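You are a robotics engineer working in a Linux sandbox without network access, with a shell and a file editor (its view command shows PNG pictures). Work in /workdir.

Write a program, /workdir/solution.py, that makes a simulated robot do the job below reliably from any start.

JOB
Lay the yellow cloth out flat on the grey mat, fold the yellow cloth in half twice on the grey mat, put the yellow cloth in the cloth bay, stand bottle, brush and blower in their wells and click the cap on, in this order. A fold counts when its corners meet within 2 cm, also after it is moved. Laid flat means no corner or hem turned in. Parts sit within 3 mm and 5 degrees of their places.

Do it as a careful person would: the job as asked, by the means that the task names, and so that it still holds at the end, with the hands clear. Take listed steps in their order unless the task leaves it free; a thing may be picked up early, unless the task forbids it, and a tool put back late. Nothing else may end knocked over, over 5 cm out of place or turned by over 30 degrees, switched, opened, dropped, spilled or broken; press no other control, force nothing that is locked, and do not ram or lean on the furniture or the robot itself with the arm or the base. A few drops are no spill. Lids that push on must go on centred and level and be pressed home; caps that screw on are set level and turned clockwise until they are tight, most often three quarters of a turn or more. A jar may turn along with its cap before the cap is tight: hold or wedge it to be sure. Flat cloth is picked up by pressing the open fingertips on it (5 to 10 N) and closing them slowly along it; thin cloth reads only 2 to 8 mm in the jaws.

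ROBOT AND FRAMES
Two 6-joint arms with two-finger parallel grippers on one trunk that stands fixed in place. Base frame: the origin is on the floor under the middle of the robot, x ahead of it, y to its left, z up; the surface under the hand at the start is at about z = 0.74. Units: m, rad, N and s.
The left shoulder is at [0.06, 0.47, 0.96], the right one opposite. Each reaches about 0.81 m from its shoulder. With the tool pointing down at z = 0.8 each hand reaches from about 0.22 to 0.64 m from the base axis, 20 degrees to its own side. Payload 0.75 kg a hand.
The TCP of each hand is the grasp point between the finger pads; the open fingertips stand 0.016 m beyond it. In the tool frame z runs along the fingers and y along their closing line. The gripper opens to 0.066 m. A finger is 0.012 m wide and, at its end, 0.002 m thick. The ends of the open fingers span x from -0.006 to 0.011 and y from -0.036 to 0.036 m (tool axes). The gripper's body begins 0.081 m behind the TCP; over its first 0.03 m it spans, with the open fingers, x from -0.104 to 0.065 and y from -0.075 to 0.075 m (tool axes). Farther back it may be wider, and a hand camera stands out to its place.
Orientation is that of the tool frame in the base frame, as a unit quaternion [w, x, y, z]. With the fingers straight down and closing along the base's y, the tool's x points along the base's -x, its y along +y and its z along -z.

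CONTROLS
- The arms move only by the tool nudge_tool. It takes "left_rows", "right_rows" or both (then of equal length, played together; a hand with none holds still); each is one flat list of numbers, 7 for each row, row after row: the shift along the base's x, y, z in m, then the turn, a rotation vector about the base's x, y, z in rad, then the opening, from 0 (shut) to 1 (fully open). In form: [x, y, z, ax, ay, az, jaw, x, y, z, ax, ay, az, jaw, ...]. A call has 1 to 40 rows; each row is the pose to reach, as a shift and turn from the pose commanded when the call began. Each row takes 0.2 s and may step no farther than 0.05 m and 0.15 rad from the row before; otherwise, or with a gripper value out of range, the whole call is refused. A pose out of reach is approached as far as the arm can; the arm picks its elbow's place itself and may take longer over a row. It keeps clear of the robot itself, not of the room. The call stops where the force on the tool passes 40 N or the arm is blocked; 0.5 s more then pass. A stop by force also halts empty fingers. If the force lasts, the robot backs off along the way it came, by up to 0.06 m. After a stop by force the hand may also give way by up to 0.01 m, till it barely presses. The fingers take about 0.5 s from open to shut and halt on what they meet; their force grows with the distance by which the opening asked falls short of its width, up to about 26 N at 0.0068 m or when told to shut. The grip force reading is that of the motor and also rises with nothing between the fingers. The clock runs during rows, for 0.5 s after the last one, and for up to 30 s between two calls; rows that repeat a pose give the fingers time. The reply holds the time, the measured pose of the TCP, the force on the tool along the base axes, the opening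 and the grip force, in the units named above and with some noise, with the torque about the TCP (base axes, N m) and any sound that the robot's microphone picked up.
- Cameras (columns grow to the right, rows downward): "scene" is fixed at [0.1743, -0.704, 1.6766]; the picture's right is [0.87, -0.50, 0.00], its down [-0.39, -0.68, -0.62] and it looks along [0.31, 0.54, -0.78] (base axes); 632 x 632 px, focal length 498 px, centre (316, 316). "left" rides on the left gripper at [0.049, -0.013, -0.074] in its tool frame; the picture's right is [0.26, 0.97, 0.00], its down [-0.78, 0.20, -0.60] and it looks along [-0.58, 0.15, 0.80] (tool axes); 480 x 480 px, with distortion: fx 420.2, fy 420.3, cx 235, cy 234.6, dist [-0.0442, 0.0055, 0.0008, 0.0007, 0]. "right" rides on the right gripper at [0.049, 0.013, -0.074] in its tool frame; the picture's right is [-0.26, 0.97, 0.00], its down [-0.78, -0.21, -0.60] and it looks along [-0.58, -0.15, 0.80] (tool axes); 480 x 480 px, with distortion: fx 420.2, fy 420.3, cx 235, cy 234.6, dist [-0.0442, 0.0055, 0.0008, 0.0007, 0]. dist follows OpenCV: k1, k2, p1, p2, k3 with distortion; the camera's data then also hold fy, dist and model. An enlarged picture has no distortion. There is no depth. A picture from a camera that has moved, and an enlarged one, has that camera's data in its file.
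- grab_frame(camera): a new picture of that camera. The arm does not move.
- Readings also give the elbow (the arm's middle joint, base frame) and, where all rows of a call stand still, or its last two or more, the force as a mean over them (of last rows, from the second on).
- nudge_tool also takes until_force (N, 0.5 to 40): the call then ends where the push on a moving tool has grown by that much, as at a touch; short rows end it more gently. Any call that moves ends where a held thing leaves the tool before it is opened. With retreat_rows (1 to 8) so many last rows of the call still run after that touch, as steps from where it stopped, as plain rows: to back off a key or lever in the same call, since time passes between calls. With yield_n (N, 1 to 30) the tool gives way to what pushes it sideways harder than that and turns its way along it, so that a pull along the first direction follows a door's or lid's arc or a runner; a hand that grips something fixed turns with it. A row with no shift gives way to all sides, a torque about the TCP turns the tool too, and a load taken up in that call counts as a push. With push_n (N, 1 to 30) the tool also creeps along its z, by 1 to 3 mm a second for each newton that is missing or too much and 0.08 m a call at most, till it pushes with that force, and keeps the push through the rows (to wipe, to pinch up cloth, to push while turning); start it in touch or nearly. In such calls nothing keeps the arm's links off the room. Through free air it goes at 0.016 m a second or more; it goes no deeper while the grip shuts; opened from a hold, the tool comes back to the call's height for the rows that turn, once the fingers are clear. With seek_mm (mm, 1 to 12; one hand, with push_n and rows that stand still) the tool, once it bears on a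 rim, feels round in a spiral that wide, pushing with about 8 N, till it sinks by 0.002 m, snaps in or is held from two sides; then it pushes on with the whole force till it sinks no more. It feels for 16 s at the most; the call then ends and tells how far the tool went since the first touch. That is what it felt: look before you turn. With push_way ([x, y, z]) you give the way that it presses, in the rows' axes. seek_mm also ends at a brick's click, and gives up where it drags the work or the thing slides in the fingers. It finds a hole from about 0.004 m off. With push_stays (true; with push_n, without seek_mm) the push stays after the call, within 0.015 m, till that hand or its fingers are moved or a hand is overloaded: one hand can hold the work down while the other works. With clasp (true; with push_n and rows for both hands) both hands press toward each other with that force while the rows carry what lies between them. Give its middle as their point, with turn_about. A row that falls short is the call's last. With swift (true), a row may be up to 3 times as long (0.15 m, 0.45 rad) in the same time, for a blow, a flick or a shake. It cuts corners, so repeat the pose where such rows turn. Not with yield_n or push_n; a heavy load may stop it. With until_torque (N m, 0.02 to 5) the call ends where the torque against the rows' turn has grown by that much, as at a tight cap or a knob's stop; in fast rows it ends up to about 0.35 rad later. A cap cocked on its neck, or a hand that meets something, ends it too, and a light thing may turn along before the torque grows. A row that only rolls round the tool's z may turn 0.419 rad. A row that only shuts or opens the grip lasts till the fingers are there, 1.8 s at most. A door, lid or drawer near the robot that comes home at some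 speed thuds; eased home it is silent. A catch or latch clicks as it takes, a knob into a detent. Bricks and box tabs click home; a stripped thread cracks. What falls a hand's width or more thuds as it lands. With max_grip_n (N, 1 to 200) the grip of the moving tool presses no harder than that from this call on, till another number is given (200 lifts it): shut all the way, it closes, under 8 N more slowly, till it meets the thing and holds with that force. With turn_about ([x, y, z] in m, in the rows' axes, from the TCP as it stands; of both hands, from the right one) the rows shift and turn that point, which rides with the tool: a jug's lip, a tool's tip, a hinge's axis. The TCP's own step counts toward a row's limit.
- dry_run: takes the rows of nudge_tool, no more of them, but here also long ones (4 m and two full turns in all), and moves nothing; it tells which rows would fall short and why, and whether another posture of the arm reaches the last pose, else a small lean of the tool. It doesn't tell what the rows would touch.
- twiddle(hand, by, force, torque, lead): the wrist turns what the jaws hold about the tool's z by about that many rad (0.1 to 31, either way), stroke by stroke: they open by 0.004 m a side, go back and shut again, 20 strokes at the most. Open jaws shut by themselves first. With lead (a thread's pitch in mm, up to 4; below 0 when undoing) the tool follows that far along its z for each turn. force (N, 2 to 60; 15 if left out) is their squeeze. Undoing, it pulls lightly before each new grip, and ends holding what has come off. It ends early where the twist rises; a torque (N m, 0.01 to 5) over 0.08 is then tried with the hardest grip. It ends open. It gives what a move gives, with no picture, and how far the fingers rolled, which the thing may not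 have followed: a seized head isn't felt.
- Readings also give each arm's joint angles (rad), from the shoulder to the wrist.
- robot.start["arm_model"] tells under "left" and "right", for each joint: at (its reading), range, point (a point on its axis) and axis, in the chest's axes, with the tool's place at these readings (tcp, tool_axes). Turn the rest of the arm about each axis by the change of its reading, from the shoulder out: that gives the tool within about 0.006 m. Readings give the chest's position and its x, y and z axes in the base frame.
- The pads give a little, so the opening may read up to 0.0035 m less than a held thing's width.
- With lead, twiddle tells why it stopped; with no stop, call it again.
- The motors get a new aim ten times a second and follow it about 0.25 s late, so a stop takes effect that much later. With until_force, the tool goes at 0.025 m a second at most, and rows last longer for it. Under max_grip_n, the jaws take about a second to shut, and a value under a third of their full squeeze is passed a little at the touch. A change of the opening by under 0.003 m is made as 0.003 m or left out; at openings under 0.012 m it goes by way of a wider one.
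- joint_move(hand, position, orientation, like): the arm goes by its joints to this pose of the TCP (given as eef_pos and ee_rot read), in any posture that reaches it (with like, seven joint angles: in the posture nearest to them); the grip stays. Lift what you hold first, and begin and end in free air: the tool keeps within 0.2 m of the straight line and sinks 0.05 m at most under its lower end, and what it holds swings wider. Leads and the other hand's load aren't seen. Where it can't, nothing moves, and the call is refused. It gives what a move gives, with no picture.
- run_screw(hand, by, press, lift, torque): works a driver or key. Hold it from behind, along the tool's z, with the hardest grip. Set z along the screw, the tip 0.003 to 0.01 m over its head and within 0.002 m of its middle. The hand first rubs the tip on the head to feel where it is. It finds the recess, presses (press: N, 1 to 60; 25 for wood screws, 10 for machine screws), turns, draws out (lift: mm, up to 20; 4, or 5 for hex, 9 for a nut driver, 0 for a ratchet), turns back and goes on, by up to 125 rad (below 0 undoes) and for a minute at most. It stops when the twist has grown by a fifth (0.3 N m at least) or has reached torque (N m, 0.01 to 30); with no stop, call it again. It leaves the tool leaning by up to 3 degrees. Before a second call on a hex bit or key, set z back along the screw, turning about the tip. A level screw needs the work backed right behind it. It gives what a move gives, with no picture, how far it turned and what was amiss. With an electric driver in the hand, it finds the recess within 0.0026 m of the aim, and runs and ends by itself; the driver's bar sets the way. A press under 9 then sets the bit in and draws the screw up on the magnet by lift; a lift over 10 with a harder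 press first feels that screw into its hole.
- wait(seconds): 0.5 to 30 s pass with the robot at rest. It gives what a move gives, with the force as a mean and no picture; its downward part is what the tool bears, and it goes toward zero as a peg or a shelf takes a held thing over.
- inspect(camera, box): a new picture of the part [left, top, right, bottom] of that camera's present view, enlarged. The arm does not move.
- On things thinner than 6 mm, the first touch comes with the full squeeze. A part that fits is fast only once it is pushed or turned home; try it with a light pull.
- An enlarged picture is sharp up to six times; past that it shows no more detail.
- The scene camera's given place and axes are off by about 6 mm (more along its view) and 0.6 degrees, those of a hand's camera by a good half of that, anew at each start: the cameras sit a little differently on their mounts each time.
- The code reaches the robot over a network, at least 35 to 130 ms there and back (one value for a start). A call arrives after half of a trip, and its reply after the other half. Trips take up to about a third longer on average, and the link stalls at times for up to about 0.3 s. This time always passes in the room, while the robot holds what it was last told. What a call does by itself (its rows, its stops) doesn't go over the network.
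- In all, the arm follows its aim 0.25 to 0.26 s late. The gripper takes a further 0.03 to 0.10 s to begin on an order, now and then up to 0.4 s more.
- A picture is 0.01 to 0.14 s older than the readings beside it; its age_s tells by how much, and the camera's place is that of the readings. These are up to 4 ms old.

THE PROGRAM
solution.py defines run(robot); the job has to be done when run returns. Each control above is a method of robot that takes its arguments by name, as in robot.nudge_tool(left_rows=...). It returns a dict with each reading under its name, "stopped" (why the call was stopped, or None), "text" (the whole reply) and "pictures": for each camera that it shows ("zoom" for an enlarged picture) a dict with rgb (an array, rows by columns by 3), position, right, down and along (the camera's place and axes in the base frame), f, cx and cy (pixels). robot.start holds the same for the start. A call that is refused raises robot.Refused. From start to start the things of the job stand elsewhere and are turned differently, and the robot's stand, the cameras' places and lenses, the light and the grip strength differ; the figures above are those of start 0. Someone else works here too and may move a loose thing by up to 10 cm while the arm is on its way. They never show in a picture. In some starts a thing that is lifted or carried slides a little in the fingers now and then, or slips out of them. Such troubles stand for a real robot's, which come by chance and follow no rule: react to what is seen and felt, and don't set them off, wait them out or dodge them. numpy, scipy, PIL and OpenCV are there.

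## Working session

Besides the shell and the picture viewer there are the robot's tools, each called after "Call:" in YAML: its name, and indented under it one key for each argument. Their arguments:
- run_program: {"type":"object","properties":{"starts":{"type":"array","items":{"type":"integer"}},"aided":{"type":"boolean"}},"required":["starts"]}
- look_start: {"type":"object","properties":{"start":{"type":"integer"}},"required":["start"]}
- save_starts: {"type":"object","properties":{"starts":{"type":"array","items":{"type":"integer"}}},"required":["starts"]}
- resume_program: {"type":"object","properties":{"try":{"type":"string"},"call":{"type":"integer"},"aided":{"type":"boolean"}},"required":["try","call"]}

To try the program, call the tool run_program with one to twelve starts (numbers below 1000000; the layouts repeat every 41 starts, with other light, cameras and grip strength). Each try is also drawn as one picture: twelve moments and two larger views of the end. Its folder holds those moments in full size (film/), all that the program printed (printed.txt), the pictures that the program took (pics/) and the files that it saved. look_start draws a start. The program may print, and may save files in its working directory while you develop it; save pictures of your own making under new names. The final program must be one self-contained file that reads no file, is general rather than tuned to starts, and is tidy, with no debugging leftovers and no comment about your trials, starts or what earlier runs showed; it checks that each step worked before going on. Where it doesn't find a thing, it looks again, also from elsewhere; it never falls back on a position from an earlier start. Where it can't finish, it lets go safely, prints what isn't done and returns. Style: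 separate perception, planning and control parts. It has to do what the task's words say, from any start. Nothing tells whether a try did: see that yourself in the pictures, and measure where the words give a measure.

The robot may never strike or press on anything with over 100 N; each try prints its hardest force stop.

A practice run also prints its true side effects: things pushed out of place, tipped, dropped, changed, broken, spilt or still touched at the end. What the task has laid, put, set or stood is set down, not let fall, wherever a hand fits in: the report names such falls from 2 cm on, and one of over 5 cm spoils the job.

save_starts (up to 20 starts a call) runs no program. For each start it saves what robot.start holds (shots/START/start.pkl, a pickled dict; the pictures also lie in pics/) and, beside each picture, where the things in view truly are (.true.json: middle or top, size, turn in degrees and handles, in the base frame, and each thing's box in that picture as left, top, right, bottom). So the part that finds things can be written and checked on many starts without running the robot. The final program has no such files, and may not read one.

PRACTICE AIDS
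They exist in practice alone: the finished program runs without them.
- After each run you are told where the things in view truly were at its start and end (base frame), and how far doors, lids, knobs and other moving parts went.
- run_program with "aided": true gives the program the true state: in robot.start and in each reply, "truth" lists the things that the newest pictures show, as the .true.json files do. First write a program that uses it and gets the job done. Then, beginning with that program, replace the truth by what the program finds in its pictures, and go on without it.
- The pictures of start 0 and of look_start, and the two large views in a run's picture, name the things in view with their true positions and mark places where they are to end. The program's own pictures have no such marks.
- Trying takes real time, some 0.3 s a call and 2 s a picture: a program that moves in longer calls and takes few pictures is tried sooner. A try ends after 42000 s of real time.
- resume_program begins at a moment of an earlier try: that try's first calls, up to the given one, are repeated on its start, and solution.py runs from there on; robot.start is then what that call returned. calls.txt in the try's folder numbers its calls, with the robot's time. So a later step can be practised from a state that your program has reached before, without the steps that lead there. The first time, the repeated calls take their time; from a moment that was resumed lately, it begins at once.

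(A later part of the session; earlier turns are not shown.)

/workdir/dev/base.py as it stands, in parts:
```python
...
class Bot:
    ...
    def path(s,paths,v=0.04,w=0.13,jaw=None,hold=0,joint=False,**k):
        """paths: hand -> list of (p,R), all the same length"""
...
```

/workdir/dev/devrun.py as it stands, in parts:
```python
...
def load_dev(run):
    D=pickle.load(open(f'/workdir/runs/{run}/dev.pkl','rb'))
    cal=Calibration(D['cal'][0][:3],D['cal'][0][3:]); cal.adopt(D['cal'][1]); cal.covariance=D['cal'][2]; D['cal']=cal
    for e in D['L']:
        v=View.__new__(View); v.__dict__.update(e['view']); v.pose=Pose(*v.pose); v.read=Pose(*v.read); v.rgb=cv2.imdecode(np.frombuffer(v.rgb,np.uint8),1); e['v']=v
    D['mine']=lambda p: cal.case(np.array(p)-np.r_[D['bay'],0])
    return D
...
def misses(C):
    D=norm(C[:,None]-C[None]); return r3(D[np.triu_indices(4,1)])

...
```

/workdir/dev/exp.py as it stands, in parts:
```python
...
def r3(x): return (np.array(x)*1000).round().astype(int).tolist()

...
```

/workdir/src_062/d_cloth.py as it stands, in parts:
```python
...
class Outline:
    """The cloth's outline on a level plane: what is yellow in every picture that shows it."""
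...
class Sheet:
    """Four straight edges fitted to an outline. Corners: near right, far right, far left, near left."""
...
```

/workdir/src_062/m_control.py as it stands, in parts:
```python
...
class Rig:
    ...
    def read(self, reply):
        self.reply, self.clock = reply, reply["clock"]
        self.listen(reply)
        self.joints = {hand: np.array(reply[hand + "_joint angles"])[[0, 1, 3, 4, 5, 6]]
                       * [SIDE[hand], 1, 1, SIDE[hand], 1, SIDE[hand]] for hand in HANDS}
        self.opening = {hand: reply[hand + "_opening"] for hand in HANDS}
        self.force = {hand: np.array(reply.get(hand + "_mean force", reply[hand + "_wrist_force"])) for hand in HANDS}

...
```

View /tmp/a.png

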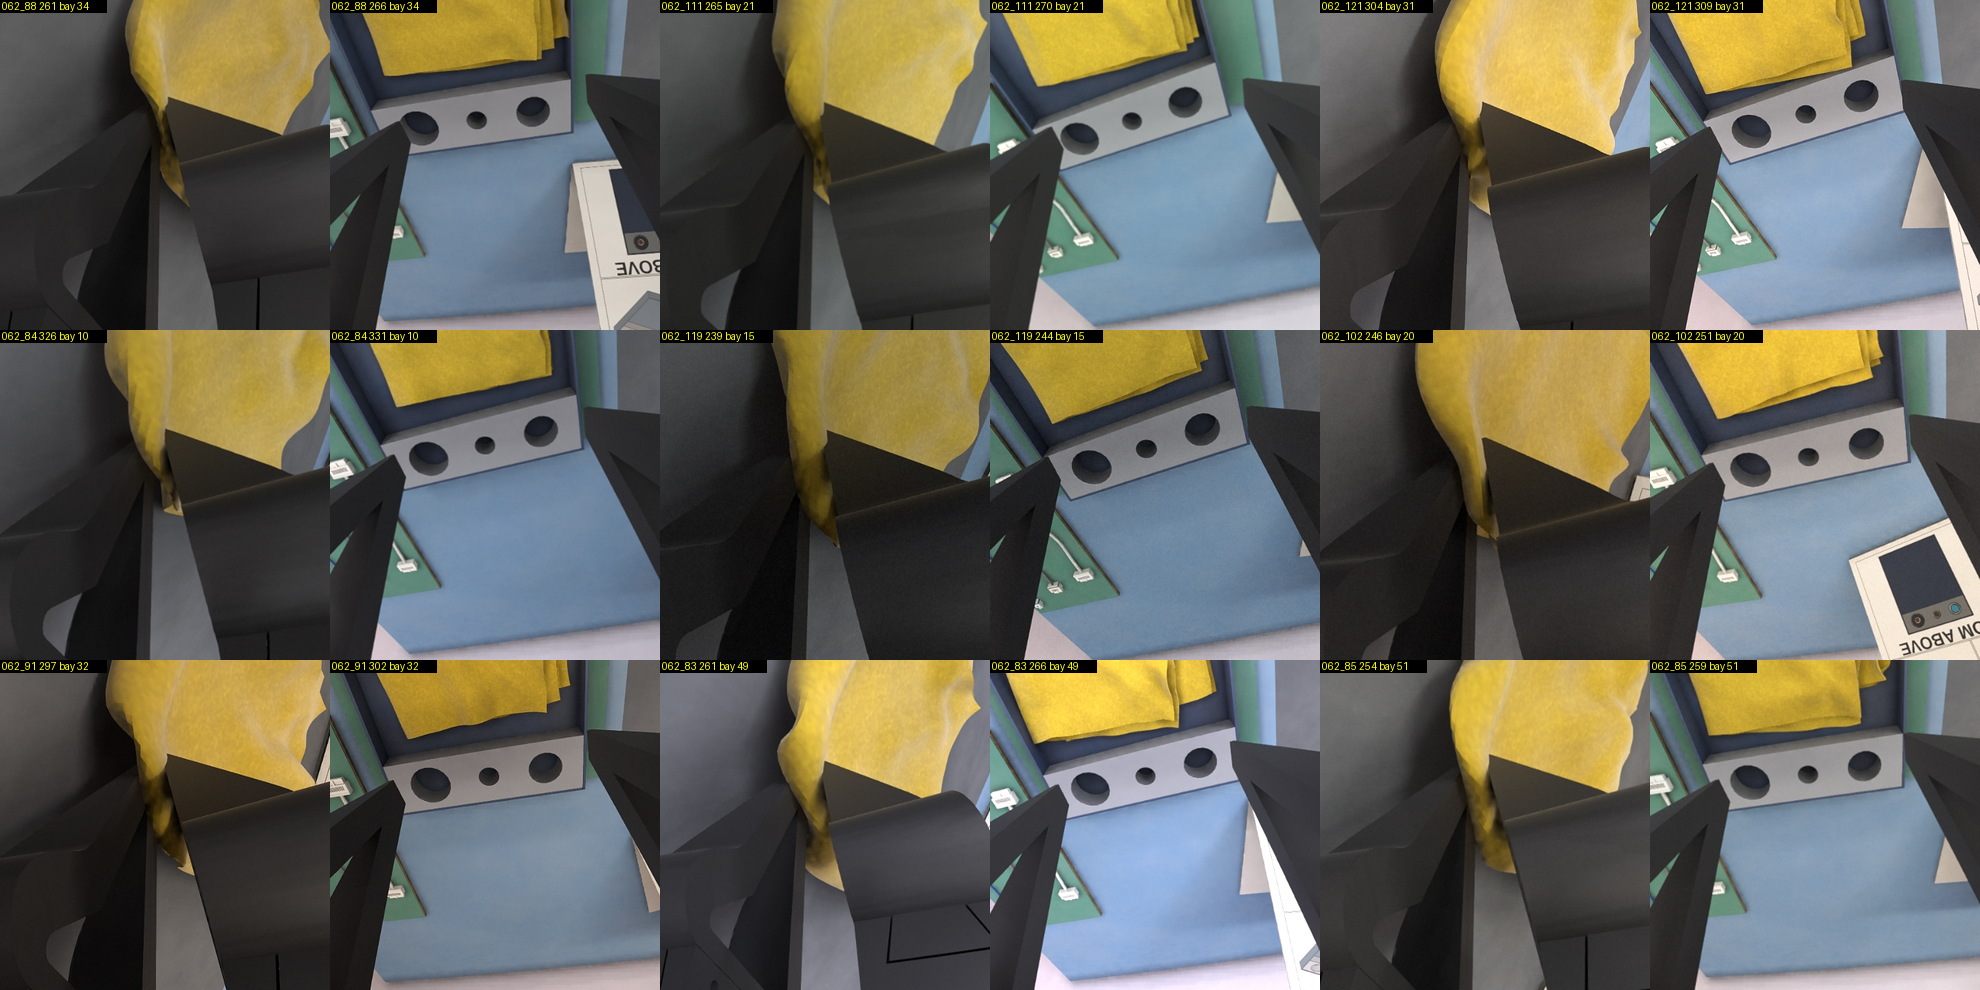

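```bash
cd /workdir/dev; cat > sttab.py <<'E'
import sys,re; sys.path.insert(0,'/workdir/dev')
from devrun import *
for p in sorted(glob.glob('/workdir/runs/'+sys.argv[1]+'_start*')):
    run=p.split('/')[-1]; log=open(p+'/log.txt').read()
    if 'BAY max' not in log: continue
    D=load_dev(run)
    for m in re.finditer(r"\[(\d+) \d+\] BAY max (\d+)",log):
        n=int(m[1]); f=[e for e in D['events'] if e['kind']=='fold' and e['stage']==2 and e['n']<n][-1]; b=[e for e in D['events'] if e['kind']=='outline' and e['n']==n][-1]
        c=[e for e in D['L'] if f['n']<e['n']<n and e['v'].camera=='right' and e['v'].opening['right']<.012]
        idx=np.r_[f['far'],f['near']]; out=[]
        for e in (f,b):
            o=Outline.__new__(Outline); o.points,o.known=e['points'],e['known']; sh=Sheet(o); M=np.column_stack([sh.ahead,sh.across,UP]); K=e['C'][idx]; out.append((K-K[0])[1:]@M)
        K=D['mine'](c[-1]['truth']['yellow cloth']['own_corners'])[idx]; o.points,o.known=f['points'],f['known']; sh=Sheet(o); mid=(K-K[0])[1:]@np.column_stack([sh.ahead,sh.across,UP])
        print(run[9:],max(misses(f['C'])),'->',m[2],r3(out[0]),'clamp',r3((mid-out[0])[:,:2]),'carry',r3((out[1]-mid)[:,:2]),'end',r3(out[1]))
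E
python sttab.py 062
```

```text
102 21 -> 20 [[-10, 17, 7], [-6, 1, 20], [-4, 11, 13]] clamp [[0, -1], [-2, -2], [3, -4]] carry [[2, -14], [3, -15], [7, -17]] end [[-8, 2, 8], [-5, -16, 12], [7, -10, 10]]
111 13 -> 21 [[3, 0, 2], [2, -7, 9], [-1, 5, 4]] clamp [[0, 0], [-4, 0], [3, -6]] carry [[2, -6], [8, -12], [9, -13]] end [[5, -6, -1], [6, -19, 3], [11, -14, -1]]
119 16 -> 15 [[0, -5, 2], [3, -6, 14], [5, 2, 5]] clamp [[0, 1], [-2, -2], [0, -2]] carry [[0, -2], [0, -4], [1, -8]] end [[0, -6, 2], [1, -12, 9], [6, -9, 5]]
121 17 -> 31 [[0, 0, 2], [12, -11, -1], [10, -2, 1]] clamp [[0, -1], [-2, -8], [10, -10]] carry [[-1, -4], [2, -1], [3, -6]] end [[-1, -5, -3], [12, -20, 2], [23, -18, 10]]
83 38 -> 49 [[-3, -4, 3], [12, -33, 14], [10, -23, 11]] clamp [[1, 0], [-1, 1], [5, -3]] carry [[3, -1], [7, -11], [12, -14]] end [[0, -5, 4], [18, -42, 11], [27, -39, 8]]
84 17 -> 10 [[-1, -4, 2], [5, -7, 14], [0, 6, 4]] clamp [[0, 0], [-1, -2], [0, -2]] carry [[1, 0], [-3, 1], [3, -6]] end [[0, -4, 2], [1, -8, 6], [3, -2, 5]]
85 35 -> 51 [[10, 13, 8], [28, -17, 5], [21, -4, 9]] clamp [[-1, 0], [1, 3], [0, 1]] carry [[-2, -8], [10, -4], [26, -14]] end [[7, 5, 6], [38, -18, 2], [47, -17, -7]]
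88 18 -> 34 [[1, -2, 2], [7, -8, 14], [0, -2, 9]] clamp [[0, 0], [-5, -1], [1, -2]] carry [[11, -7], [17, -18], [19, -18]] end [[12, -9, -16], [19, -27, -6], [20, -22, -12]]
91 29 -> 32 [[2, -1, 1], [17, -20, 12], [4, 0, 6]] clamp [[0, -1], [0, -1], [2, -2]] carry [[-3, -7], [0, -5], [4, -9]] end [[-1, -9, 0], [17, -26, 8], [10, -11, 1]]
```

```bash
cd /workdir; cat src/o_parts.py; cat src/l_plan_parts.py
```

```text
# ======================================================================================================
# Control: the parts
# ======================================================================================================
class PartWork:
    """Finds the parts, moves them out of the cloth's way, and seats them; all with the right hand."""
    SQUEEZE = {"bottle": 16, "brush": 14, "blower": 7, "cap": 14}
    # Where a missing part is looked for: x and y in the case's frame, and the swing of the view.
    SEARCH = [(-0.13, -0.12, -0.9), (-0.13, 0.1, 0.9), (-0.14, 0.0, 0.0), (0.05, 0.0, 0.0), (0.0, 0.25, 0.3), (0.0, -0.22, -0.3),
              (0.2, 0.0, 0.0), (-0.1, 0.4, 0.5)]

    def __init__(self, rig, views):
        self.rig, self.room, self.calibration = rig, rig.room, rig.calibration
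        self.held = None  # the pose of the part in the hand, in the tool's frame
        self.seated = []
        self.heard_before = 0  # how many sounds had been heard before a part was last taken
        self.overview = [Sight(view, self.calibration) for view in views if view.camera == "right"][:4]
        for name in ("blower", "bottle", "brush", "cap"):
            part = locate_part(name, self.overview, self.room)
            if part is not None:
                self.room.parts[name] = part
                for sight in self.overview:
                    sight.hide(part)

    # ------------------------------------------------------------------------------------------ looking
    def sights(self, views, name):
        return [Sight(view, self.calibration, [part for part in self.room.parts.values() if part.name != name]) for view in views]

    def look_at(self, name, target, distance, **how):
        return self.sights(self.rig.sight({"right": target}, distance, **how), name)

    def search(self, name):
        """Look for a part where it last was, then all round the case."""
        last = self.room.parts.get(name)
        looks = [(self.calibration.case([x, y, TABLE]), swing) for x, y, swing in self.SEARCH]
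        for target, swing in ([] if last is None else [(at_height(last.middle, TABLE), 0.0)]) + looks:
            sights = self.look_at(name, target, 0.34, swing=swing, tilt=-0.2)
            part = locate_part(name, sights, self.room) if sights else None
            if part is not None:
                self.room.parts[name] = part
                return part
        self.room.parts.pop(name, None)
        raise Failed(f"the {name} is not to be seen")

    def examine(self, name):
        """The part as a close look shows it; the cap's open end is told from its darkness."""
        part = self.room.parts.get(name) or self.search(name)
        for _ in range(3):
            swings = [0.0]
            if name == "cap" and part.lying:
                swings = [wrap(bearing(way * part.axis) - bearing(part.middle - SHOULDER["right"])) for way in (1, -1)]
            sights = [sight for swing in swings for sight in
                      self.look_at(name, part.middle, 0.2, swing=np.clip(swing, -2.5, 2.5), tilt=0.15 if len(swings) > 1 else -0.2)]
            seen = locate_part(name, sights, self.room, part) if sights else part
            if seen is not None and (norm(seen.middle - part.middle) < 0.03 or name != "cap"):
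                self.room.parts[name] = right_way_round(sights, seen, self.room.case) if name == "cap" else seen
                return self.room.parts[name]
            part = self.room.parts[name] = seen or self.search(name)
        raise Failed(f"the {name} does not stay in its place")

    # ------------------------------------------------------------------------------------------- moving
    def go_over(self, pose, **options):
        self.rig.travel({"right": self.rig.arm("right").joints(pose)}, hold=1, **options)

    def holds(self, part):
        give = 0.014 if part.name == "blower" else 0.004
        return 2 * part.radii[1] - give < self.rig.opening["right"] < 2 * part.radii[1] + 0.003

    def pick(self, grip):
        """Look once more from over the part, take it and lift it."""
        rig, name = self.rig, grip.part.name
        self.go_over(grip.backed(grip.pose), jaws={"right": grip.opening / JAW_SPAN})
        part = follow_part(self.sights([rig.learn("right")], name), grip.part)
        if part is None:
            raise Failed(f"the {name} is no longer there")
        self.room.parts[name], grip = part, grip.on(part)
        rig.settle({"right": grip.backed(grip.pose)}, 0.003, 1)
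        near = grip.pose.shifted(-0.004 * grip.pose.r[:, 2])
        stopped = rig.glide({"right": [near]}, 0.07)
        if stopped or rig.tool("right").gap(near)[0] > 0.007:
            rig.glide({"right": [grip.backed(grip.pose)]}, 0.07)
            raise Failed(f"something is in the way of the fingers at the {name}")
        rig.settle({"right": grip.pose}, 0.001, 2)
        rig.grip({"right": 0.0}, 1, max_grip_n=self.SQUEEZE[name])
        tool = rig.tool("right")
        held = tool.inv() @ part.pose
        planned = grip.pose.inv() @ part.pose
        self.held = Pose([held.p[0], 0.0, held.p[2]], planned.r)
        if not self.holds(part):
            self.let_go(grip)
            raise Failed(f"the grip missed the {name}")
        del self.room.parts[name]
        self.look_in_hand(part, False)
        rig.load["right"] = np.column_stack([self.held(part.hull()), np.zeros(len(part.hull()))])
        rig.glide({"right": [tool.shifted((BAY_FLOOR + CARRY - part.bottom) * UP)]}, 0.08)

    def look_in_hand(self, part, lifted=True):
        """Measure how the part sits in the fingers and, over the wells, where the case is."""
        if not self.holds(part):
            raise Failed(f"the {part.name} has slipped out")
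        tool = self.rig.tool("right")
        part, (sight,) = Part(part.name, tool @ self.held), self.sights([self.rig.look("right")], part.name)
        if self.room.pushed_case and norm(self.room.case.inv()(part.middle)[:2] - [0.128, 0]) < 0.08:
            sight.hide(part)
            self.room.pushed_case = follow_case(sight, self.room.case) or self.room.case
        self.held = tool.inv() @ held_part(sight, part, tool, lifted).pose

    def let_go(self, grip):
        rig = self.rig
        self.room.parts[grip.part.name] = Part(grip.part.name, rig.tool("right") @ self.held)
        self.held = rig.load["right"] = None
        rig.grip({"right": grip.opening / JAW_SPAN}, 2, max_grip_n=200)
        rig.withdraw(["right"], grip.reach)

    def move(self, part, places):
        """Take a part to the first of the places that the arm can; a seat is felt into."""
        rig = self.rig
        plan = plan_move(self.room, rig.joints, part, places)
        if plan is None:
            return None
        grip, place, pose = plan
        self.pick(grip)
        try:
            self.go_over(aligned(pose, self.held, place).shifted(CARRY * UP), speed=0.15)
            self.look_in_hand(part)
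            rig.glide({"right": [aligned(pose, self.held, place).shifted(LIFT * UP)]}, 0.08)
            self.look_in_hand(part)
            self.lower(place, pose)
        except Failed:
            self.set_aside(grip)
            raise
        self.let_go(grip)
        return place

    def lower(self, place, pose):
        rig = self.rig
        if place.bottom > BOARD_TOP + 0.002:
            return self.sink(place.name, pose)
        pose = aligned(pose, self.held, place)
        rig.glide({"right": [pose.shifted(0.006 * UP)]}, 0.06)
        rig.settle({"right": pose.shifted(0.004 * UP)}, 0.002, 1)
        rig.glide({"right": [pose.shifted(-0.002 * UP)]}, 0.025)

    def sink(self, name, pose):
        """Lower the held part into its well, or the cap over the nozzle; where it lands on the rim, look and try again."""
        rig, rim = self.rig, RIM_HEIGHTS[name]
        for x, y in 0.0015 * np.array([(0, 0), (0, 0), (1, 0), (-1, 0), (0, 1), (0, -1)]):
            seat = seat_of(self.room, name)
            pose = aligned(pose, self.held, seat).shifted([x, y, 0])
            rig.glide({"right": [pose.shifted((rim + 0.007) * UP)]}, 0.04)
            rig.settle({"right": pose.shifted((rim + 0.004) * UP)}, 0.0006, 3)
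            rig.glide({"right": [pose.shifted((rim - 0.009) * UP)]}, 0.02)
            if rig.tool("right").p[2] < pose.p[2] + rim - 0.005:
                rig.glide({"right": [pose.shifted(-0.002 * UP)]}, 0.03)
                self.look_in_hand(seat)
                if (rig.tool("right") @ self.held).p[2] < seat.pose.p[2] + 0.009:
                    return
            rig.glide({"right": [aligned(pose, self.held, seat).shifted(LIFT * UP)]}, 0.04)
            self.look_in_hand(seat)
        raise Failed(f"the {name} does not go in")

    def set_aside(self, grip):
        """After a failure: set what is still in the fingers down at a bare place, and let go."""
        rig, part = self.rig, grip.part
        if rig.opening["right"] > 0.003:
            tool = rig.tool("right")
            now = Part(part.name, tool @ self.held)
            rig.glide({"right": [tool.shifted(max(0.002, BAY_FLOOR + CARRY - now.bottom) * UP)]}, 0.06)
            yaws = (None,) if abs(now.axis[2]) > 0.7 else (bearing(now.axis),)
            poses = [aligned(tool, self.held, place) for place in parking_places(self.room, part, self.overview, yaws)]
            pose = next((pose for pose in poses if grip.cost(self.room, pose, rig.joints) is not None), grip.pose)
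            self.go_over(pose.shifted(CARRY * UP), speed=0.15)
            rig.glide({"right": [pose.shifted(-0.002 * UP)]}, 0.05)
            self.let_go(grip)
        else:
            self.held = rig.load["right"] = None
            rig.grip({"right": 1.0}, 1, max_grip_n=200)

    # --------------------------------------------------------------------------------------------- steps
    def park(self, part):
        """Stand a part at a bare place; if no grip allows that, lay it down so that one will."""
        yaws = tuple(bearing(self.calibration.case.r[:, 0]) + np.array([0.5, -0.5, 0.25, -0.25, 0.0]) * np.pi)
        if not (self.move(part, parking_places(self.room, part, self.overview)[:8])
                or self.move(part, parking_places(self.room, part, self.overview, yaws)[:20])):
            raise Failed(f"the {part.name} is out of reach")

    def clear_the_way(self):
        for name in PROFILES:
            for _ in range(5):
                try:
                    if not in_the_way(self.room, self.room.parts.get(name) or self.search(name)):
                        break
                    part = self.examine(name)
                    if in_the_way(self.room, part):
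                        self.park(part)
                except Failed as trouble:
                    print("clearing the way:", trouble)

    def press_cap(self, turn, push):
        """Press on the cap with the shut fingertips. Gives whether it was heard to snap home."""
        rig, top = self.rig, seat_of(self.room, "cap").pose([0, 0, PROFILES["cap"][-1][0]])
        pose = Pose(top - turn @ TIP, turn)
        if rig.tool("right").gap(pose)[0] > 0.05:
            self.go_over(pose.shifted(0.04 * UP), jaws={"right": 0.0})
        else:
            rig.glide({"right": [pose.shifted(0.03 * UP)]}, 0.08)
        rig.glide({"right": [pose.shifted(0.02 * UP)]}, 0.04, jaws={"right": 0.0}, hold=2)
        rig.settle({"right": pose.shifted(0.012 * UP)}, 0.001, 3)
        rig.glide({"right": [pose.shifted(0.001 * UP)]}, 0.02)
        if rig.tool("right").p[2] > pose.p[2] + 0.0055:  # it sits cocked, and a light touch may right it
            push = 6
        rig.grip({"right": 0.0}, 12, push_n=push, push_way=[0, 0, -1])
        rig.send({"right": [(height * UP, LEVEL, 0.0) for height in np.linspace(0.012, 0.03 + push / 1000, 5)]})
        return any("snap" in sound for sound in rig.sounds[self.heard_before:])

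    def click_cap(self):
        """Press the cap until it snaps. Gives whether it is then seen on the bottle."""
        turn = self.rig.tool("right").r
        for push in (25, 30, 30, 30):
            snapped = self.press_cap(turn, push)
            if not self.sits("cap", 0.004 if snapped else 0.012):
                return False
            if snapped:
                return True
        print("the cap was not heard to click")
        return self.sits("cap")

    def sits(self, name, within=0.004):
        """Whether a look shows the part home in its seat."""
        seat = seat_of(self.room, name)
        sights = self.look_at(name, seat.middle, 0.2, tilt=0.25)
        case = sights and follow_case(sights[0], self.room.case, 0.008)
        if case:
            self.room.pushed_case = case
        else:
            self.find_case()
        seat = seat_of(self.room, name)
        seen = fit_edges(sights, seat, SEATED_PLAY) if sights and match(sights, seat) > 0.3 else None
        return seen is not None and norm(seen.middle - seat.middle) < within

    def find_case(self):
        """Measure where the case is now; the parts in its wells go with it."""
        room = self.room
        last = room.pushed_case = room.case
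        for distance, y, swing in ((0.3, 0.0, 0.0), (0.4, 0.0, -0.4), (0.4, 0.12, 0.0), (0.4, -0.12, 0.0)):
            for sight in self.look_at(None, last([0.128, y, CASE_TOP]), distance, tilt=0.0, swing=swing):
                case = locate_case(sight, last) or follow_case(sight, last, 0.01)
                if case:
                    room.pushed_case = case
                    room.parts.update({name: seat_of(room, name) for name in self.seated})
                    return
        raise Failed("the case is not to be seen")

    def seat(self, name):
        """Bring a part to its seat, by way of standing it up if need be."""
        troubled = False
        for _ in range(8):
            try:
                if troubled:
                    self.find_case()
                part = self.examine(name)
                if not part.upright:
                    self.park(part)
                    continue
                self.heard_before = len(self.rig.sounds)
                if not self.move(part, [seat_of(self.room, name)]):
                    raise Failed(f"the {name} is out of reach")
                if self.click_cap() if name == "cap" else self.sits(name):
                    self.seated.append(name)
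                    return
            except Failed as trouble:
                print(f"seating the {name}:", trouble)
                troubled = True
        raise Failed(f"the {name} is not in its place")
# ======================================================================================================
# Planning: moving the parts
# ======================================================================================================
# How far from its foot a part is gripped: from straight over its top, and from the side.
GRIP_HEIGHTS = {"bottle": (0.034, 0.042), "brush": (0.03, 0.036), "blower": (0.03, 0.03), "cap": (0.008, 0.015)}
# How far over its seat a part meets the rim of its well, and the cap the bottle's collar.
RIM_HEIGHTS = {"bottle": 0.024, "brush": 0.024, "blower": 0.024, "cap": 0.012}
LIFT = 0.038  # from where a part is let down
CARRY = 0.072  # how high it travels: clear of the case even if it slides down in the fingers
SPINS = np.arange(0, 2 * np.pi, np.pi / 12)


class Grip:
    """The right hand's fingers on both sides of a part. They point to its foot, but for `pitch` from the direction `side`."""

    def __init__(self, part, side, pitch, flip=1):
        along, across = -np.cos(pitch) * part.axis - np.sin(pitch) * side, flip * np.cross(part.axis, side)
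        turn = np.column_stack([np.cross(across, along), across, along])
        self.part, self.side, self.pitch, self.flip = part, side, pitch, flip
        self.opening = 2 * part.radius + 0.016
        point = part.pose([0, 0, GRIP_HEIGHTS[part.name][pitch > 0]])
        room_below = point[2] - part.bottom - 0.0015 - np.abs(turn[2, :2]) @ [0.0055, self.opening / 2]
        self.depth = min(0.018, room_below / -along[2]) if pitch > 0 else 0.0  # of the fingertips beyond the part's axis
        self.pose = Pose(point + self.depth * along - turn @ TIP, turn)
        self.reach = 0.055 if pitch > 0 else part.length - GRIP_HEIGHTS[part.name][0] + 0.015  # from where it is approached

    def backed(self, pose):
        return pose.shifted(-self.reach * pose.r[:, 2])

    def on(self, part):
        """The same grip on the part as it is now seen."""
        return Grip(part, unit(self.side - (self.side @ part.axis) * part.axis), self.pitch, self.flip)

    def cost(self, room, pose, joints):
        """How awkward it is to take hold or to let go with the tool there; None if it cannot be done."""
        skip = (self.part.name,)
        q = room.admits("right", pose, self.opening, 0.002, joints, skip=skip)
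        if q is None or any(room.admits("right", other, self.opening, 0.003, joints, skip=skip) is None
                            for other in (self.backed(pose), pose.towards(self.backed(pose), 0.5), pose.shifted(CARRY * UP))):
            return None
        tight = max(0, 1 - room.clearance("right", q, self.opening, skip) / 0.012)
        return 2 * tight + 0.15 * abs(q[3]) + 0.1 * abs(q[5]) + 2 * max(0, abs(q[5]) - 2.3, abs(q[3]) - 2.0) + 2 * max(0, 0.6 - q[4])


def grips_on(part, attitude, pitch):
    """The grips with which a part can be brought to stand ("up") or to lie ("down"); `pitch` is for one that stands."""
    if part.upright:
        return [Grip(part, heading(spin), pitch, flip) for spin in SPINS for flip in ((1, -1) if pitch else (1,))]
    if part.lying:
        sides = [rot_exp(roll * part.axis) @ unit(UP - part.axis[2] * part.axis) for roll in (0, 0.15, -0.15, 0.3, -0.3)]
        pitches = (0.8, 0.65, 0.95) if attitude == "up" else (1.57, 1.3, 1.85, 2.1)
        return [grip for how in product(sides, pitches, (1, -1)) for grip in [Grip(part, *how)] if grip.depth > 0.005]
    return [Grip(part, heading(spin), 2.35, flip) for spin in SPINS[::2] for flip in (1, -1)] if attitude == "down" else []


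def aligned(tool, held, place):
    """The tool's pose, turned as little as can be, that brings a part held at `held` (tool frame) to a place."""
    now = tool @ held
    swing = np.cross(now.r[:, 2], place.axis)
    turn = rot_exp(unit(swing) * np.arctan2(norm(swing), now.r[:, 2] @ place.axis)) @ now.r
    return Pose(place.pose.p, turn) @ held.inv()


def plan_move(room, joints, part, places, pitch=0.0):
    """The best grip, and the place (the first that will do) with the tool's pose there; or None."""
    grips = grips_on(part, "up" if places[0].upright else "down", pitch) if places else []
    grips = [(cost + abs(grip.pitch - grips[0].pitch) + 4 * abs(grip.pose.r[2, 1]), grip)
             for grip in grips for cost in [grip.cost(room, grip.pose, joints)] if cost is not None]
    for place in places:
        options = []
        for cost, grip in sorted(grips, key=lambda option: option[0])[:6 if pitch else 1 if part.upright else 3]:
            for side in map(heading, SPINS) if place.upright else [UP]:
                turn = Grip(place, side, grip.pitch, grip.flip).pose.r
                pose = Pose(place.pose.p - turn @ grip.pose.inv()(part.pose.p), turn)
                more = grip.cost(room, pose, joints)
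                if more is not None:
                    options.append((cost + more + 0.1 * grip.pose.gap(pose)[1], grip, place, pose))
        if options:
            return min(options, key=lambda option: option[0])[1:]
    return plan_move(room, joints, part, places, 0.3) if part.upright and not pitch else None


def in_the_way(room, part):
    """Whether a part is where the cloth, or a hand that holds it, has to go."""
    points = part.pose(part.hull())
    margin = 0.08 if points[:, 2].max() > TABLE + 0.05 else 0.015
    return bool(box_distance(room.calibration.mat.inv()(points), (-MAT_HALF, MAT_HALF) * 2, 1.0).min() < margin
                or box_distance(room.case.inv()(points), (-0.1, 0.16, -0.1, 0.2), 1.0).min() < 0)


def parking_places(room, part, sights, yaws=(None,)):
    """Bare places beside the case for a part to stand at, or to lie at with these bearings; the best first."""
    case, options = room.case, []
    spots = [(-0.143, y) for y in np.arange(-0.105, 0.05, 0.015)] if yaws == (None,) else []
    for x, y in spots + list(product(np.arange(-0.16, 0.0, 0.025), (-0.175, -0.2, -0.225))):
        for yaw in yaws:
            place = Part.resting(part.name, case, case([x, y, 0]), yaw)
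            points = place.pose(place.hull())
            gap = min([other.distance(points).min() for other in room.parts.values() if other.name != part.name] + [0.05])
            on_board = place.bottom > TABLE + 0.004
            ground = at_height(np.vstack([points, circle(*place.middle[:2], 0.025, 0, 12)[:0 if on_board else 12]]), place.bottom)
            if (gap > 0.02 and not in_the_way(room, place) and is_bare(sights, ground)
                    and (on_board or box_distance(case.inv()(points), BOARD_BOX, 1.0).min() > 0.008)):
                options.append((0.3 * norm(place.middle - part.middle) - 3 * gap + max(0, x + 0.11) + 2 * max(0, 0.3 - place.middle[0]), place))
    return [place for _, place in sorted(options, key=lambda option: option[0])]


def seat_of(room, name):
    """The part as it sits when the job is done."""
    x, y, _ = WELLS["bottle" if name == "cap" else name]
    return Part(name, Pose(room.case([x, y, BAY_FLOOR + (CAP_SEAT if name == "cap" else 0)]), np.eye(3)))
```

```bash
cd /workdir; for s in 84 102 111; do echo == $s; sed -n '/BAY max/,$p' runs/062_start$s/log.txt | cut -c1-190 | tail -n +2; done
```

```text
== 84
[340 467] examined bottle [-112, -172] err [-0.6, -0.2, 0.4] tilt 0 seen 0.1
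[347 475] gripped case ([0, 0], [0, 0]) [2.7, 0.3, 50.0] err [-0.6, 0.2, 0.4] tilt 0 seen 0.2
[348 478] picked bottle pitch 0.0 opening 0.0304 15.3 held [3, 0, 50]
[350 481] in hand case ([0, 0], [0, 0]) [2.9, 1.1, 50.6] err [-0.1, -0.4, -0.2] tilt 1 seen 0.7
[352 483] in hand case ([-1, 0], [0, 0]) [3.1, 0.1, 50.9] err [-0.6, -0.0, -0.2] tilt 0 seen 0.5
[359 490] in hand case ([-1, 0], [0, 0]) [3.0, 0.4, 50.8] err [0.1, -0.6, -0.6] tilt 1 seen 0.5
[361 494] let go bottle [129, 62, 751]
[363 496] sits bottle True true [1.0, 0.2, -0.2] 0
[365 499] examined brush [-144, -28] err [-0.4, -0.1, -0.2] tilt 0 seen 0.4
[373 510] gripped case ([0, 0], [0, 0]) [1.4, 0.2, 45.5] err [-0.2, 0.6, -0.5] tilt 2 seen 0.6
[374 512] picked brush pitch 0.0 opening 0.0177 11.6 held [1, 0, 45]
[376 515] in hand case ([0, 0], [0, 0]) [0.4, 1.0, 45.3] err [-1.0, 0.4, -0.4] tilt 2 seen 0.9
[378 517] in hand case ([0, 1], [0, 0]) [0.7, 1.4, 45.8] err [-0.4, 0.6, -0.8] tilt 1 seen 0.0
[385 524] in hand case ([0, 1], [0, 0]) [0.8, 1.2, 45.9] err [-0.5, -0.2, -0.8] tilt 1 seen 0.9
[392 531] in hand case ([0, 1], [0, 0]) [0.7, 1.4, 45.3] err [0.1, -0.5, -0.7] tilt 1 seen 0.2
[394 535] let go brush [128, 4, 751]
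[396 537] sits brush True true [-0.1, 0.1, 0.0] 0
[398 540] examined blower [-144, -95] err [-0.2, 0.1, -0.1] tilt 0 seen 0.0
[406 550] gripped case ([0, 0], [0, 0]) [2.4, 0.5, 45.0] err [1.3, -0.6, -0.3] tilt 0 seen 0.1
[407 552] picked blower pitch 0.0 opening 0.0313 5.5 held [2, 1, 45]
[409 555] in hand case ([0, 0], [0, 0]) [1.1, 0.8, 49.5] err [1.7, -2.6, -5.2] tilt 0 seen 1.5
[411 557] in hand case ([0, 0], [0, 0]) [0.9, 0.4, 49.7] err [1.6, -1.8, -4.2] tilt 1 seen 0.3
[418 564] in hand case ([0, 0], [0, 0]) [-1.4, -0.0, 50.1] err [1.1, -3.1, -5.8] tilt 1 seen 2.3
[420 568] let go blower [126, -60, 748]
[422 570] sits blower True true [-1.0, 1.4, 0.0] 0
[424 573] examined cap [-144, 30] err [0.2, 0.1, -0.3] tilt 0 seen 0.2
[430 580] gripped case ([-1, 0], [0, 0]) [2.3, 0.5, 22.7] err [0.3, -0.3, -0.5] tilt 0 seen 0.1
[431 582] picked cap pitch 0.0 opening 0.0232 13.0 held [2, 1, 23]
[433 585] in hand case ([-1, 1], [0, 0]) [2.5, 0.5, 23.2] err [0.4, -0.9, -0.5] tilt 1 seen 0.3
[435 587] in hand case ([-2, 2], [0, 0]) [2.6, 0.9, 23.7] err [0.4, -0.5, -0.3] tilt 1 seen 0.4
[442 594] in hand case ([-2, 2], [0, 0]) [2.0, 0.5, 22.9] err [0.3, -0.1, -0.9] tilt 0 seen 0.2
[449 601] in hand case ([-2, 2], [0, 0]) [1.9, 0.2, 23.1] err [1.0, -0.6, -1.5] tilt 3 seen 0.3
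[456 608] in hand case ([-2, 1], [0, 0]) [1.8, 0.6, 22.7] err [0.9, -1.1, -1.4] tilt 1 seen 0.6
[463 615] in hand case ([-1, 2], [0, 0]) [1.4, 0.5, 22.5] err [0.8, -0.8, -1.4] tilt 3 seen 0.0
[470 622] in hand case ([-1, 2], [0, 0]) [1.7, 0.6, 22.0] err [0.4, -0.8, -2.5] tilt 2 seen 2.4
[477 629] in hand case ([-2, 2], [0, 0]) [1.2, -0.2, 21.8] err [1.8, -0.4, -1.8] tilt 10 seen 0.7
[477 629] sink raised Failed('the cap does not go in')
[482 640] let go cap [-138, -171, 741]
[482 640] TIME UP parts
== 102
[260 418] examined bottle [-143, 46] err [-0.4, -0.3, 0.5] tilt 0 seen 0.1
[267 426] gripped case ([0, 0], [0, 0]) [4.6, 0.4, 50.0] err [-0.1, -0.0, 0.6] tilt 1 seen 0.5
[268 429] picked bottle pitch 0.0 opening 0.03 14.4 held [5, 0, 50]
[270 432] in hand case ([0, 0], [0, 0]) [4.7, 0.6, 50.3] err [-0.1, 0.1, -0.1] tilt 1 seen 0.0
[272 434] in hand case ([0, -1], [0, 0]) [5.5, 0.1, 51.3] err [0.7, 0.3, 0.1] tilt 0 seen 0.0
[279 440] in hand case ([0, 0], [0, 0]) [5.0, -0.4, 50.9] err [-0.1, -0.0, -1.0] tilt 0 seen 0.0
[281 444] let go bottle [129, 62, 751]
[283 446] sits bottle True true [1.4, 0.3, -0.2] 0
[285 448] examined brush [-144, -28] err [-0.5, 0.3, -0.2] tilt 0 seen 0.4
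[292 457] gripped case ([0, -1], [0, 0]) [1.6, 0.2, 45.1] err [-0.3, 0.4, -0.6] tilt 1 seen 0.6
[293 460] picked brush pitch 0.0 opening 0.0176 12.2 held [2, 0, 45]
[295 463] in hand case ([0, 0], [0, 0]) [1.1, -0.2, 45.6] err [-0.6, 0.4, -0.6] tilt 1 seen 0.9
[297 464] in hand case ([-1, 1], [0, 0]) [1.0, -0.3, 45.6] err [-0.7, 0.4, -0.9] tilt 1 seen 0.4
[304 471] in hand case ([0, 0], [0, 0]) [1.5, 0.0, 45.3] err [-0.1, 0.7, -0.6] tilt 1 seen 1.3
[311 478] in hand case ([0, 0], [0, 0]) [1.3, -0.2, 45.2] err [-0.3, 0.3, -1.4] tilt 2 seen 1.6
[318 484] in hand case ([0, 0], [0, 0]) [1.4, 0.2, 45.3] err [-0.1, 0.5, -1.1] tilt 2 seen 2.5
[325 491] in hand case ([0, 0], [0, 0]) [1.0, 0.2, 44.5] err [-0.6, -0.0, -0.6] tilt 3 seen 3.5
[332 497] in hand case ([0, 0], [0, 0]) [0.8, -0.1, 44.9] err [-0.5, 0.3, -0.9] tilt 4 seen 4.0
[339 504] in hand case ([0, -1], [0, 0]) [0.6, 0.0, 44.7] err [-0.5, 0.5, -0.8] tilt 4 seen 4.3
[339 504] sink raised Failed('the brush does not go in')
[344 514] let go brush [-140, -3, 749]
[346 517] case ([0, 0], [0, 0])
[348 520] examined brush [-142, -2] err [-0.9, -0.1, 0.9] tilt 0 seen 1.0
[356 529] gripped case ([0, 0], [0, 0]) [2.7, 0.7, 45.0] err [-0.4, -0.2, 0.4] tilt 2 seen 1.5
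[357 532] picked brush pitch 0.0 opening 0.0176 12.3 held [3, 1, 45]
[359 534] in hand case ([0, 0], [0, 0]) [2.4, -1.0, 45.7] err [-0.5, 0.9, -0.5] tilt 1 seen 0.3
[361 536] in hand case ([0, 0], [0, 0]) [2.1, -1.0, 45.8] err [-0.9, 0.3, -0.0] tilt 1 seen 0.0
[368 544] in hand case ([0, 0], [0, 0]) [3.3, -0.6, 45.4] err [-0.7, 0.4, -0.4] tilt 8 seen 2.5
[375 550] in hand case ([0, 0], [0, 0]) [4.9, -0.3, 45.1] err [-0.5, 0.4, -0.1] tilt 7 seen 3.5
[382 557] in hand case ([0, 0], [0, 0]) [7.5, 0.0, 43.9] err [-0.3, 0.2, -0.7] tilt 6 seen 5.1
[389 564] in hand case ([0, 0], [0, 0]) [7.6, -0.4, 44.8] err [-0.5, -0.0, -0.6] tilt 4 seen 3.3
[391 568] let go brush [128, 5, 752]
[393 570] sits brush True true [0.7, 0.4, 0.0] 0
[395 573] examined blower [-141, -108] err [-0.2, -0.1, -0.1] tilt 0 seen 0.1
[402 582] gripped case ([0, 0], [-1, 0]) [3.3, 1.5, 46.0] err [0.5, 0.5, -0.2] tilt 0 seen 0.4
[403 584] picked blower pitch 0.0 opening 0.0316 5.7 held [3, 2, 46]
[405 587] in hand case ([0, 0], [-1, 0]) [2.9, 1.2, 46.2] err [1.1, 0.7, 0.1] tilt 1 seen 1.1
[407 589] in hand case ([0, 0], [-1, 0]) [3.4, 0.7, 51.6] err [1.3, -0.9, -5.0] tilt 1 seen 0.9
[414 596] in hand case ([0, 0], [-1, 0]) [1.9, 0.2, 51.2] err [0.4, -0.9, -5.0] tilt 1 seen 1.4
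[416 599] let go blower [129, -59, 752]
[418 602] sits blower True true [-0.9, 0.5, 0.0] 0
[420 605] examined cap [-165, 115] err [0.3, 0.1, -0.2] tilt 0 seen 0.1
[428 614] gripped case ([0, 0], [-1, 0]) [1.7, 0.4, 23.0] err [0.7, -0.1, -0.3] tilt 0 seen 0.2
[429 616] picked cap pitch 0.0 opening 0.0232 12.2 held [2, 0, 23]
[431 619] in hand case ([1, -1], [-1, 0]) [1.8, 0.4, 23.3] err [1.0, -0.4, -1.0] tilt 1 seen 0.7
[433 621] in hand case ([0, -1], [-1, 0]) [1.8, 1.2, 23.6] err [0.2, -0.2, -0.6] tilt 0 seen 0.0
[440 628] in hand case ([0, -1], [-1, 0]) [1.6, 0.2, 23.0] err [0.7, -0.3, -0.9] tilt 1 seen 0.4
[447 635] in hand case ([1, -1], [-1, 0]) [1.8, 0.6, 23.2] err [0.7, -0.5, -0.5] tilt 0 seen 0.1
[449 638] let go cap [129, 61, 831]
[451 640] TIME UP parts
== 111
[279 455] examined bottle [-142, -92] err [-0.3, -0.7, 0.4] tilt 0 seen 0.2
[286 463] gripped case ([0, 0], [1, -19]) [4.8, -1.2, 50.8] err [-0.6, -1.4, 0.6] tilt 0 seen 0.2
[287 465] picked bottle pitch 0.0 opening 0.03 14.3 held [5, -1, 51]
[289 469] in hand case ([0, 0], [1, -19]) [4.4, -1.6, 50.6] err [-0.3, -0.8, -0.4] tilt 0 seen 0.3
[291 470] in hand case ([0, -1], [1, -19]) [4.3, -2.1, 51.3] err [0.0, -0.1, -0.3] tilt 0 seen 0.6
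[298 477] in hand case ([0, 0], [1, -19]) [4.0, -1.8, 51.4] err [0.5, -0.8, -0.9] tilt 1 seen 0.4
[300 481] let go bottle [129, 46, 751]
[302 483] sits bottle True true [-0.2, 1.7, -0.2] 0
[304 486] examined brush [-158, -5] err [0.1, -0.4, -0.7] tilt 0 seen 0.7
[312 495] gripped case ([0, 0], [1, -19]) [5.5, -0.4, 45.1] err [-0.3, 0.1, -0.7] tilt 2 seen 1.5
[313 497] picked brush pitch 0.0 opening 0.0178 12.7 held [5, 0, 45]
[315 501] in hand case ([0, 1], [1, -19]) [5.6, -0.3, 45.1] err [-0.6, -0.2, -0.4] tilt 1 seen 0.0
[317 502] in hand case ([0, 0], [1, -19]) [5.7, -0.6, 45.5] err [-0.9, 0.3, -1.0] tilt 1 seen 0.0
[324 509] in hand case ([0, 0], [1, -19]) [5.4, 0.1, 45.1] err [0.1, 0.2, -1.2] tilt 1 seen 0.0
[326 513] let go brush [129, -14, 751]
[328 515] sits brush True true [0.1, 0.4, 0.0] 0
[330 518] examined blower [-162, -176] err [-0.1, -0.7, -0.0] tilt 0 seen 0.1
[337 527] gripped case ([0, 0], [1, -19]) [3.8, -0.2, 47.0] err [0.4, -0.8, -0.3] tilt 0 seen 0.4
[338 529] picked blower pitch 0.0 opening 0.0319 5.4 held [4, 0, 47]
[340 533] in hand case ([0, 0], [1, -19]) [2.2, 0.5, 47.8] err [0.7, 0.3, -0.3] tilt 0 seen 2.0
[342 534] in hand case ([0, 1], [1, -19]) [2.0, 0.6, 48.2] err [-0.2, 0.2, -2.1] tilt 1 seen 0.3
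[349 541] in hand case ([0, 1], [1, -19]) [2.1, 0.9, 48.6] err [-0.1, 0.2, -2.6] tilt 3 seen 1.5
[356 548] in hand case ([0, 1], [1, -19]) [2.4, 1.0, 49.3] err [0.2, -0.4, -2.8] tilt 3 seen 1.4
[363 555] in hand case ([0, 1], [1, -19]) [2.1, 1.3, 49.3] err [0.3, -0.1, -3.0] tilt 3 seen 1.9
[370 562] in hand case ([0, 1], [1, -19]) [2.4, 0.9, 49.7] err [0.6, -0.7, -2.7] tilt 4 seen 2.8
[377 568] in hand case ([0, 1], [1, -19]) [4.2, 1.1, 49.7] err [-0.2, -0.2, -3.4] tilt 7 seen 4.8
[384 575] in hand case ([0, 1], [1, -19]) [4.2, 1.3, 49.3] err [0.1, -0.6, -4.0] tilt 7 seen 5.3
[384 575] sink raised Failed('the blower does not go in')
[389 586] let go blower [-157, -198, 743]
[391 589] case ([0, 0], [1, -19])
[393 592] examined blower [-160, -197] err [-0.2, -0.9, -0.1] tilt 0 seen 0.1
[400 601] gripped case ([0, 0], [1, -19]) [0.8, -0.2, 44.4] err [-0.1, -1.4, -0.3] tilt 0 seen 0.6
[401 603] picked blower pitch 0.0 opening 0.0321 5.9 held [1, 0, 44]
[403 607] in hand case ([0, 1], [1, -19]) [-0.4, 0.4, 49.6] err [0.4, -1.6, -4.9] tilt 1 seen 1.4
[405 608] in hand case ([0, 0], [1, -19]) [-1.1, 0.3, 48.8] err [0.7, -1.2, -5.2] tilt 1 seen 0.0
[412 615] in hand case ([0, 0], [1, -19]) [-2.4, -0.2, 48.9] err [1.2, -1.6, -4.6] tilt 1 seen 0.8
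[414 619] let go blower [129, -75, 748]
[416 622] sits blower True true [-0.1, 1.3, 0.0] 0
[420 633] examined cap [-68, -156] err [-0.4, -0.3, -0.2] tilt 90 seen 89.9
[424 640] TIME UP parts
```

```bash
cd /workdir; t(){ awk -v a=$2 -v b=$3 '$1>=a && $1<=b' runs/062_start$1/trace.txt | sed "s/('l'[^)]*)//; s/'right_rows'/r/" | cut -c1-90; }; echo 84 cap; t 84 435 463; echo 102 brush; t 102 297 318; echo 111 blower; t 111 342 363; echo 111 ok brush; t 111 317 324; python - <<'E'
import sys; sys.path.insert(0,'/workdir/dev')
from devrun import *
for r in ('062_start84','062_start102','062_start111'):
    D=load_dev(r); print(r,[np.round(D['cal'].errors[s][6:12],3).tolist() for s in [D['cal'].SLOTS['right']]])
E
```

```text
84 cap
436 588.4 {r: 3}  ('r', [603, -407, 873], [1, 0, 4], 0.0229) 
437 589.3 {r: 2}  ('r', [603, -410, 869], [3, 1, 5], 0.0229) 
438 590.3 {r: 2}  ('r', [602, -410, 867], [11, 0, -2], 0.0229) 
439 591.3 {r: 2}  ('r', [602, -408, 870], [9, 1, -4], 0.0229) 
440 592.7 {r: 4}  ('r', [604, -409, 864], [0, 1, 8], 0.0229) 
441 594.3 {r: 4}  ('r', [601, -409, 886], [-1, 2, -6], 0.0229) 
443 595.6 {r: 2}  ('r', [603, -409, 875], [1, 0, 4], 0.0229) 
444 596.6 {r: 2}  ('r', [602, -409, 870], [3, 0, 5], 0.0229) 
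445 597.6 {r: 2}  ('r', [602, -410, 869], [-14, -2, 1], 0.0229) 
446 598.6 {r: 2}  ('r', [602, -408, 864], [23, 2, -2], 0.0229) 
447 599.7 {r: 2}  ('r', [603, -409, 863], [6, 0, 10], 0.0232) 
448 601.1 {r: 4}  ('r', [600, -409, 885], [0, 1, -6], 0.0229) 
450 602.3 {r: 2}  ('r', [605, -408, 878], [-17, -1, 0], 0.0229) 
451 603.3 {r: 2}  ('r', [604, -411, 867], [-12, -2, 0], 0.0229) 
452 604.3 {r: 2}  ('r', [603, -407, 867], [23, 2, -1], 0.0229) 
453 605.3 {r: 2}  ('r', [605, -410, 872], [1, 0, -6], 0.0229) 
454 606.7 {r: 4}  ('r', [605, -409, 863], [3, 0, 7], 0.0229) 
455 608.1 {r: 4}  ('r', [601, -410, 885], [0, 0, -7], 0.0229) 
457 609.4 {r: 2}  ('r', [602, -408, 875], [21, 2, 0], 0.0229) 
458 610.4 {r: 2}  ('r', [601, -408, 871], [1, 0, 4], 0.0229) 
459 611.4 {r: 2}  ('r', [600, -408, 870], [-20, -2, -1], 0.0229) 
460 612.4 {r: 2}  ('r', [602, -410, 868], [17, 3, -1], 0.0229) 
461 613.9 {r: 4}  ('r', [603, -409, 862], [1, 1, 8], 0.0229) 
462 615.3 {r: 4}  ('r', [600, -410, 883], [1, 0, -6], 0.0229) 
102 brush
298 465.6 {r: 1}  ('r', [600, -467, 826], [-12, -1, 1], 0.0176) 
299 466.6 {r: 2}  ('r', [601, -465, 822], [20, 1, -4], 0.0176) 
300 467.6 {r: 2}  ('r', [601, -465, 824], [15, 0, -6], 0.0176) 
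301 468.5 {r: 2}  ('r', [601, -465, 826], [16, 1, -4], 0.0176) 
302 469.9 {r: 4}  ('r', [602, -466, 819], [-10, -1, 3], 0.0176) 
303 471.1 {r: 3}  ('r', [600, -466, 833], [-2, -1, -6], 0.0176) 
305 472.1 {r: 1}  ('r', [602, -466, 829], [2, -1, 3], 0.0176) 
306 473.1 {r: 2}  ('r', [601, -464, 820], [20, 2, -3], 0.0176) 
307 474.1 {r: 2}  ('r', [601, -467, 824], [18, 1, -4], 0.0176) 
308 475.1 {r: 2}  ('r', [600, -466, 824], [18, 1, -3], 0.0176) 
309 476.4 {r: 3}  ('r', [603, -467, 819], [-18, 0, 2], 0.0176) 
310 477.5 {r: 3}  ('r', [600, -465, 830], [0, -1, -6], 0.0176) 
312 478.6 {r: 1}  ('r', [604, -465, 833], [-18, -1, 0], 0.0176) 
313 479.6 {r: 2}  ('r', [602, -465, 818], [20, 1, -3], 0.0176) 
314 480.6 {r: 2}  ('r', [602, -466, 824], [16, 1, -5], 0.0176) 
315 481.6 {r: 2}  ('r', [604, -466, 825], [6, 0, -4], 0.0176) 
316 482.9 {r: 4}  ('r', [604, -466, 820], [-19, -1, 3], 0.0176) 
317 484.1 {r: 3}  ('r', [600, -466, 827], [1, 0, -7], 0.0176) 
111 blower
343 535.8 {r: 2}  ('r', [604, -599, 829], [0, -1, 3], 0.0319) 
344 536.7 {r: 2}  ('r', [604, -600, 826], [18, -4, -3], 0.0319) 
345 537.7 {r: 2}  ('r', [605, -599, 823], [24, -6, -3], 0.0319) 
346 538.7 {r: 2}  ('r', [604, -598, 828], [1, 0, -7], 0.0319) 
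347 540.1 {r: 4}  ('r', [608, -599, 821], [-9, 1, 2], 0.0319) 
348 541.4 {r: 3}  ('r', [600, -598, 830], [2, -1, -7], 0.0319) 
350 542.5 {r: 1}  ('r', [605, -598, 831], [5, -1, -5], 0.0319) 
351 543.5 {r: 2}  ('r', [604, -598, 828], [23, -6, -3], 0.0319) 
352 544.5 {r: 2}  ('r', [605, -600, 828], [24, -6, -3], 0.0319) 
353 545.4 {r: 2}  ('r', [604, -598, 829], [23, -5, -4], 0.0319) 
354 546.8 {r: 4}  ('r', [606, -602, 821], [-16, 4, 2], 0.0319) 
355 548.0 {r: 3}  ('r', [605, -598, 836], [-2, 0, -6], 0.0319) 
357 549.1 {r: 1}  ('r', [606, -598, 832], [-7, 2, 0], 0.0319) 
358 550.1 {r: 2}  ('r', [604, -599, 824], [18, -4, -4], 0.0319) 
359 551.1 {r: 2}  ('r', [606, -599, 828], [5, -1, -5], 0.0319) 
360 552.1 {r: 2}  ('r', [606, -599, 832], [0, 1, -5], 0.0319) 
361 553.6 {r: 5}  ('r', [606, -600, 820], [-18, 4, 1], 0.0319) 
362 554.8 {r: 3}  ('r', [604, -598, 832], [2, -1, -7], 0.0319) 
111 ok brush
318 503.4 {r: 1}  ('r', [607, -538, 828], [2, -1, 3], 0.0178) 
319 504.4 {r: 2}  ('r', [604, -535, 820], [21, -1, -3], 0.0178) 
320 505.4 {r: 2}  ('r', [607, -538, 826], [2, 0, -7], 0.0178) 
321 506.4 {r: 2}  ('r', [607, -538, 826], [20, -3, -4], 0.0178) 
322 507.8 {r: 4}  ('r', [606, -537, 814], [-7, 1, 3], 0.0178) 
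323 509.2 {r: 4}  ('r', [607, -538, 795], [-2, -2, 5], 0.0178) 
062_start84 [[0.005, -0.003, -0.005, -0.013, -0.017, 0.016]]
062_start102 [[-0.012, 0.005, 0.004, 0.056, -0.025, 0.008]]
062_start111 [[0.004, 0.001, 0.003, -0.006, -0.008, -0.038]]
```

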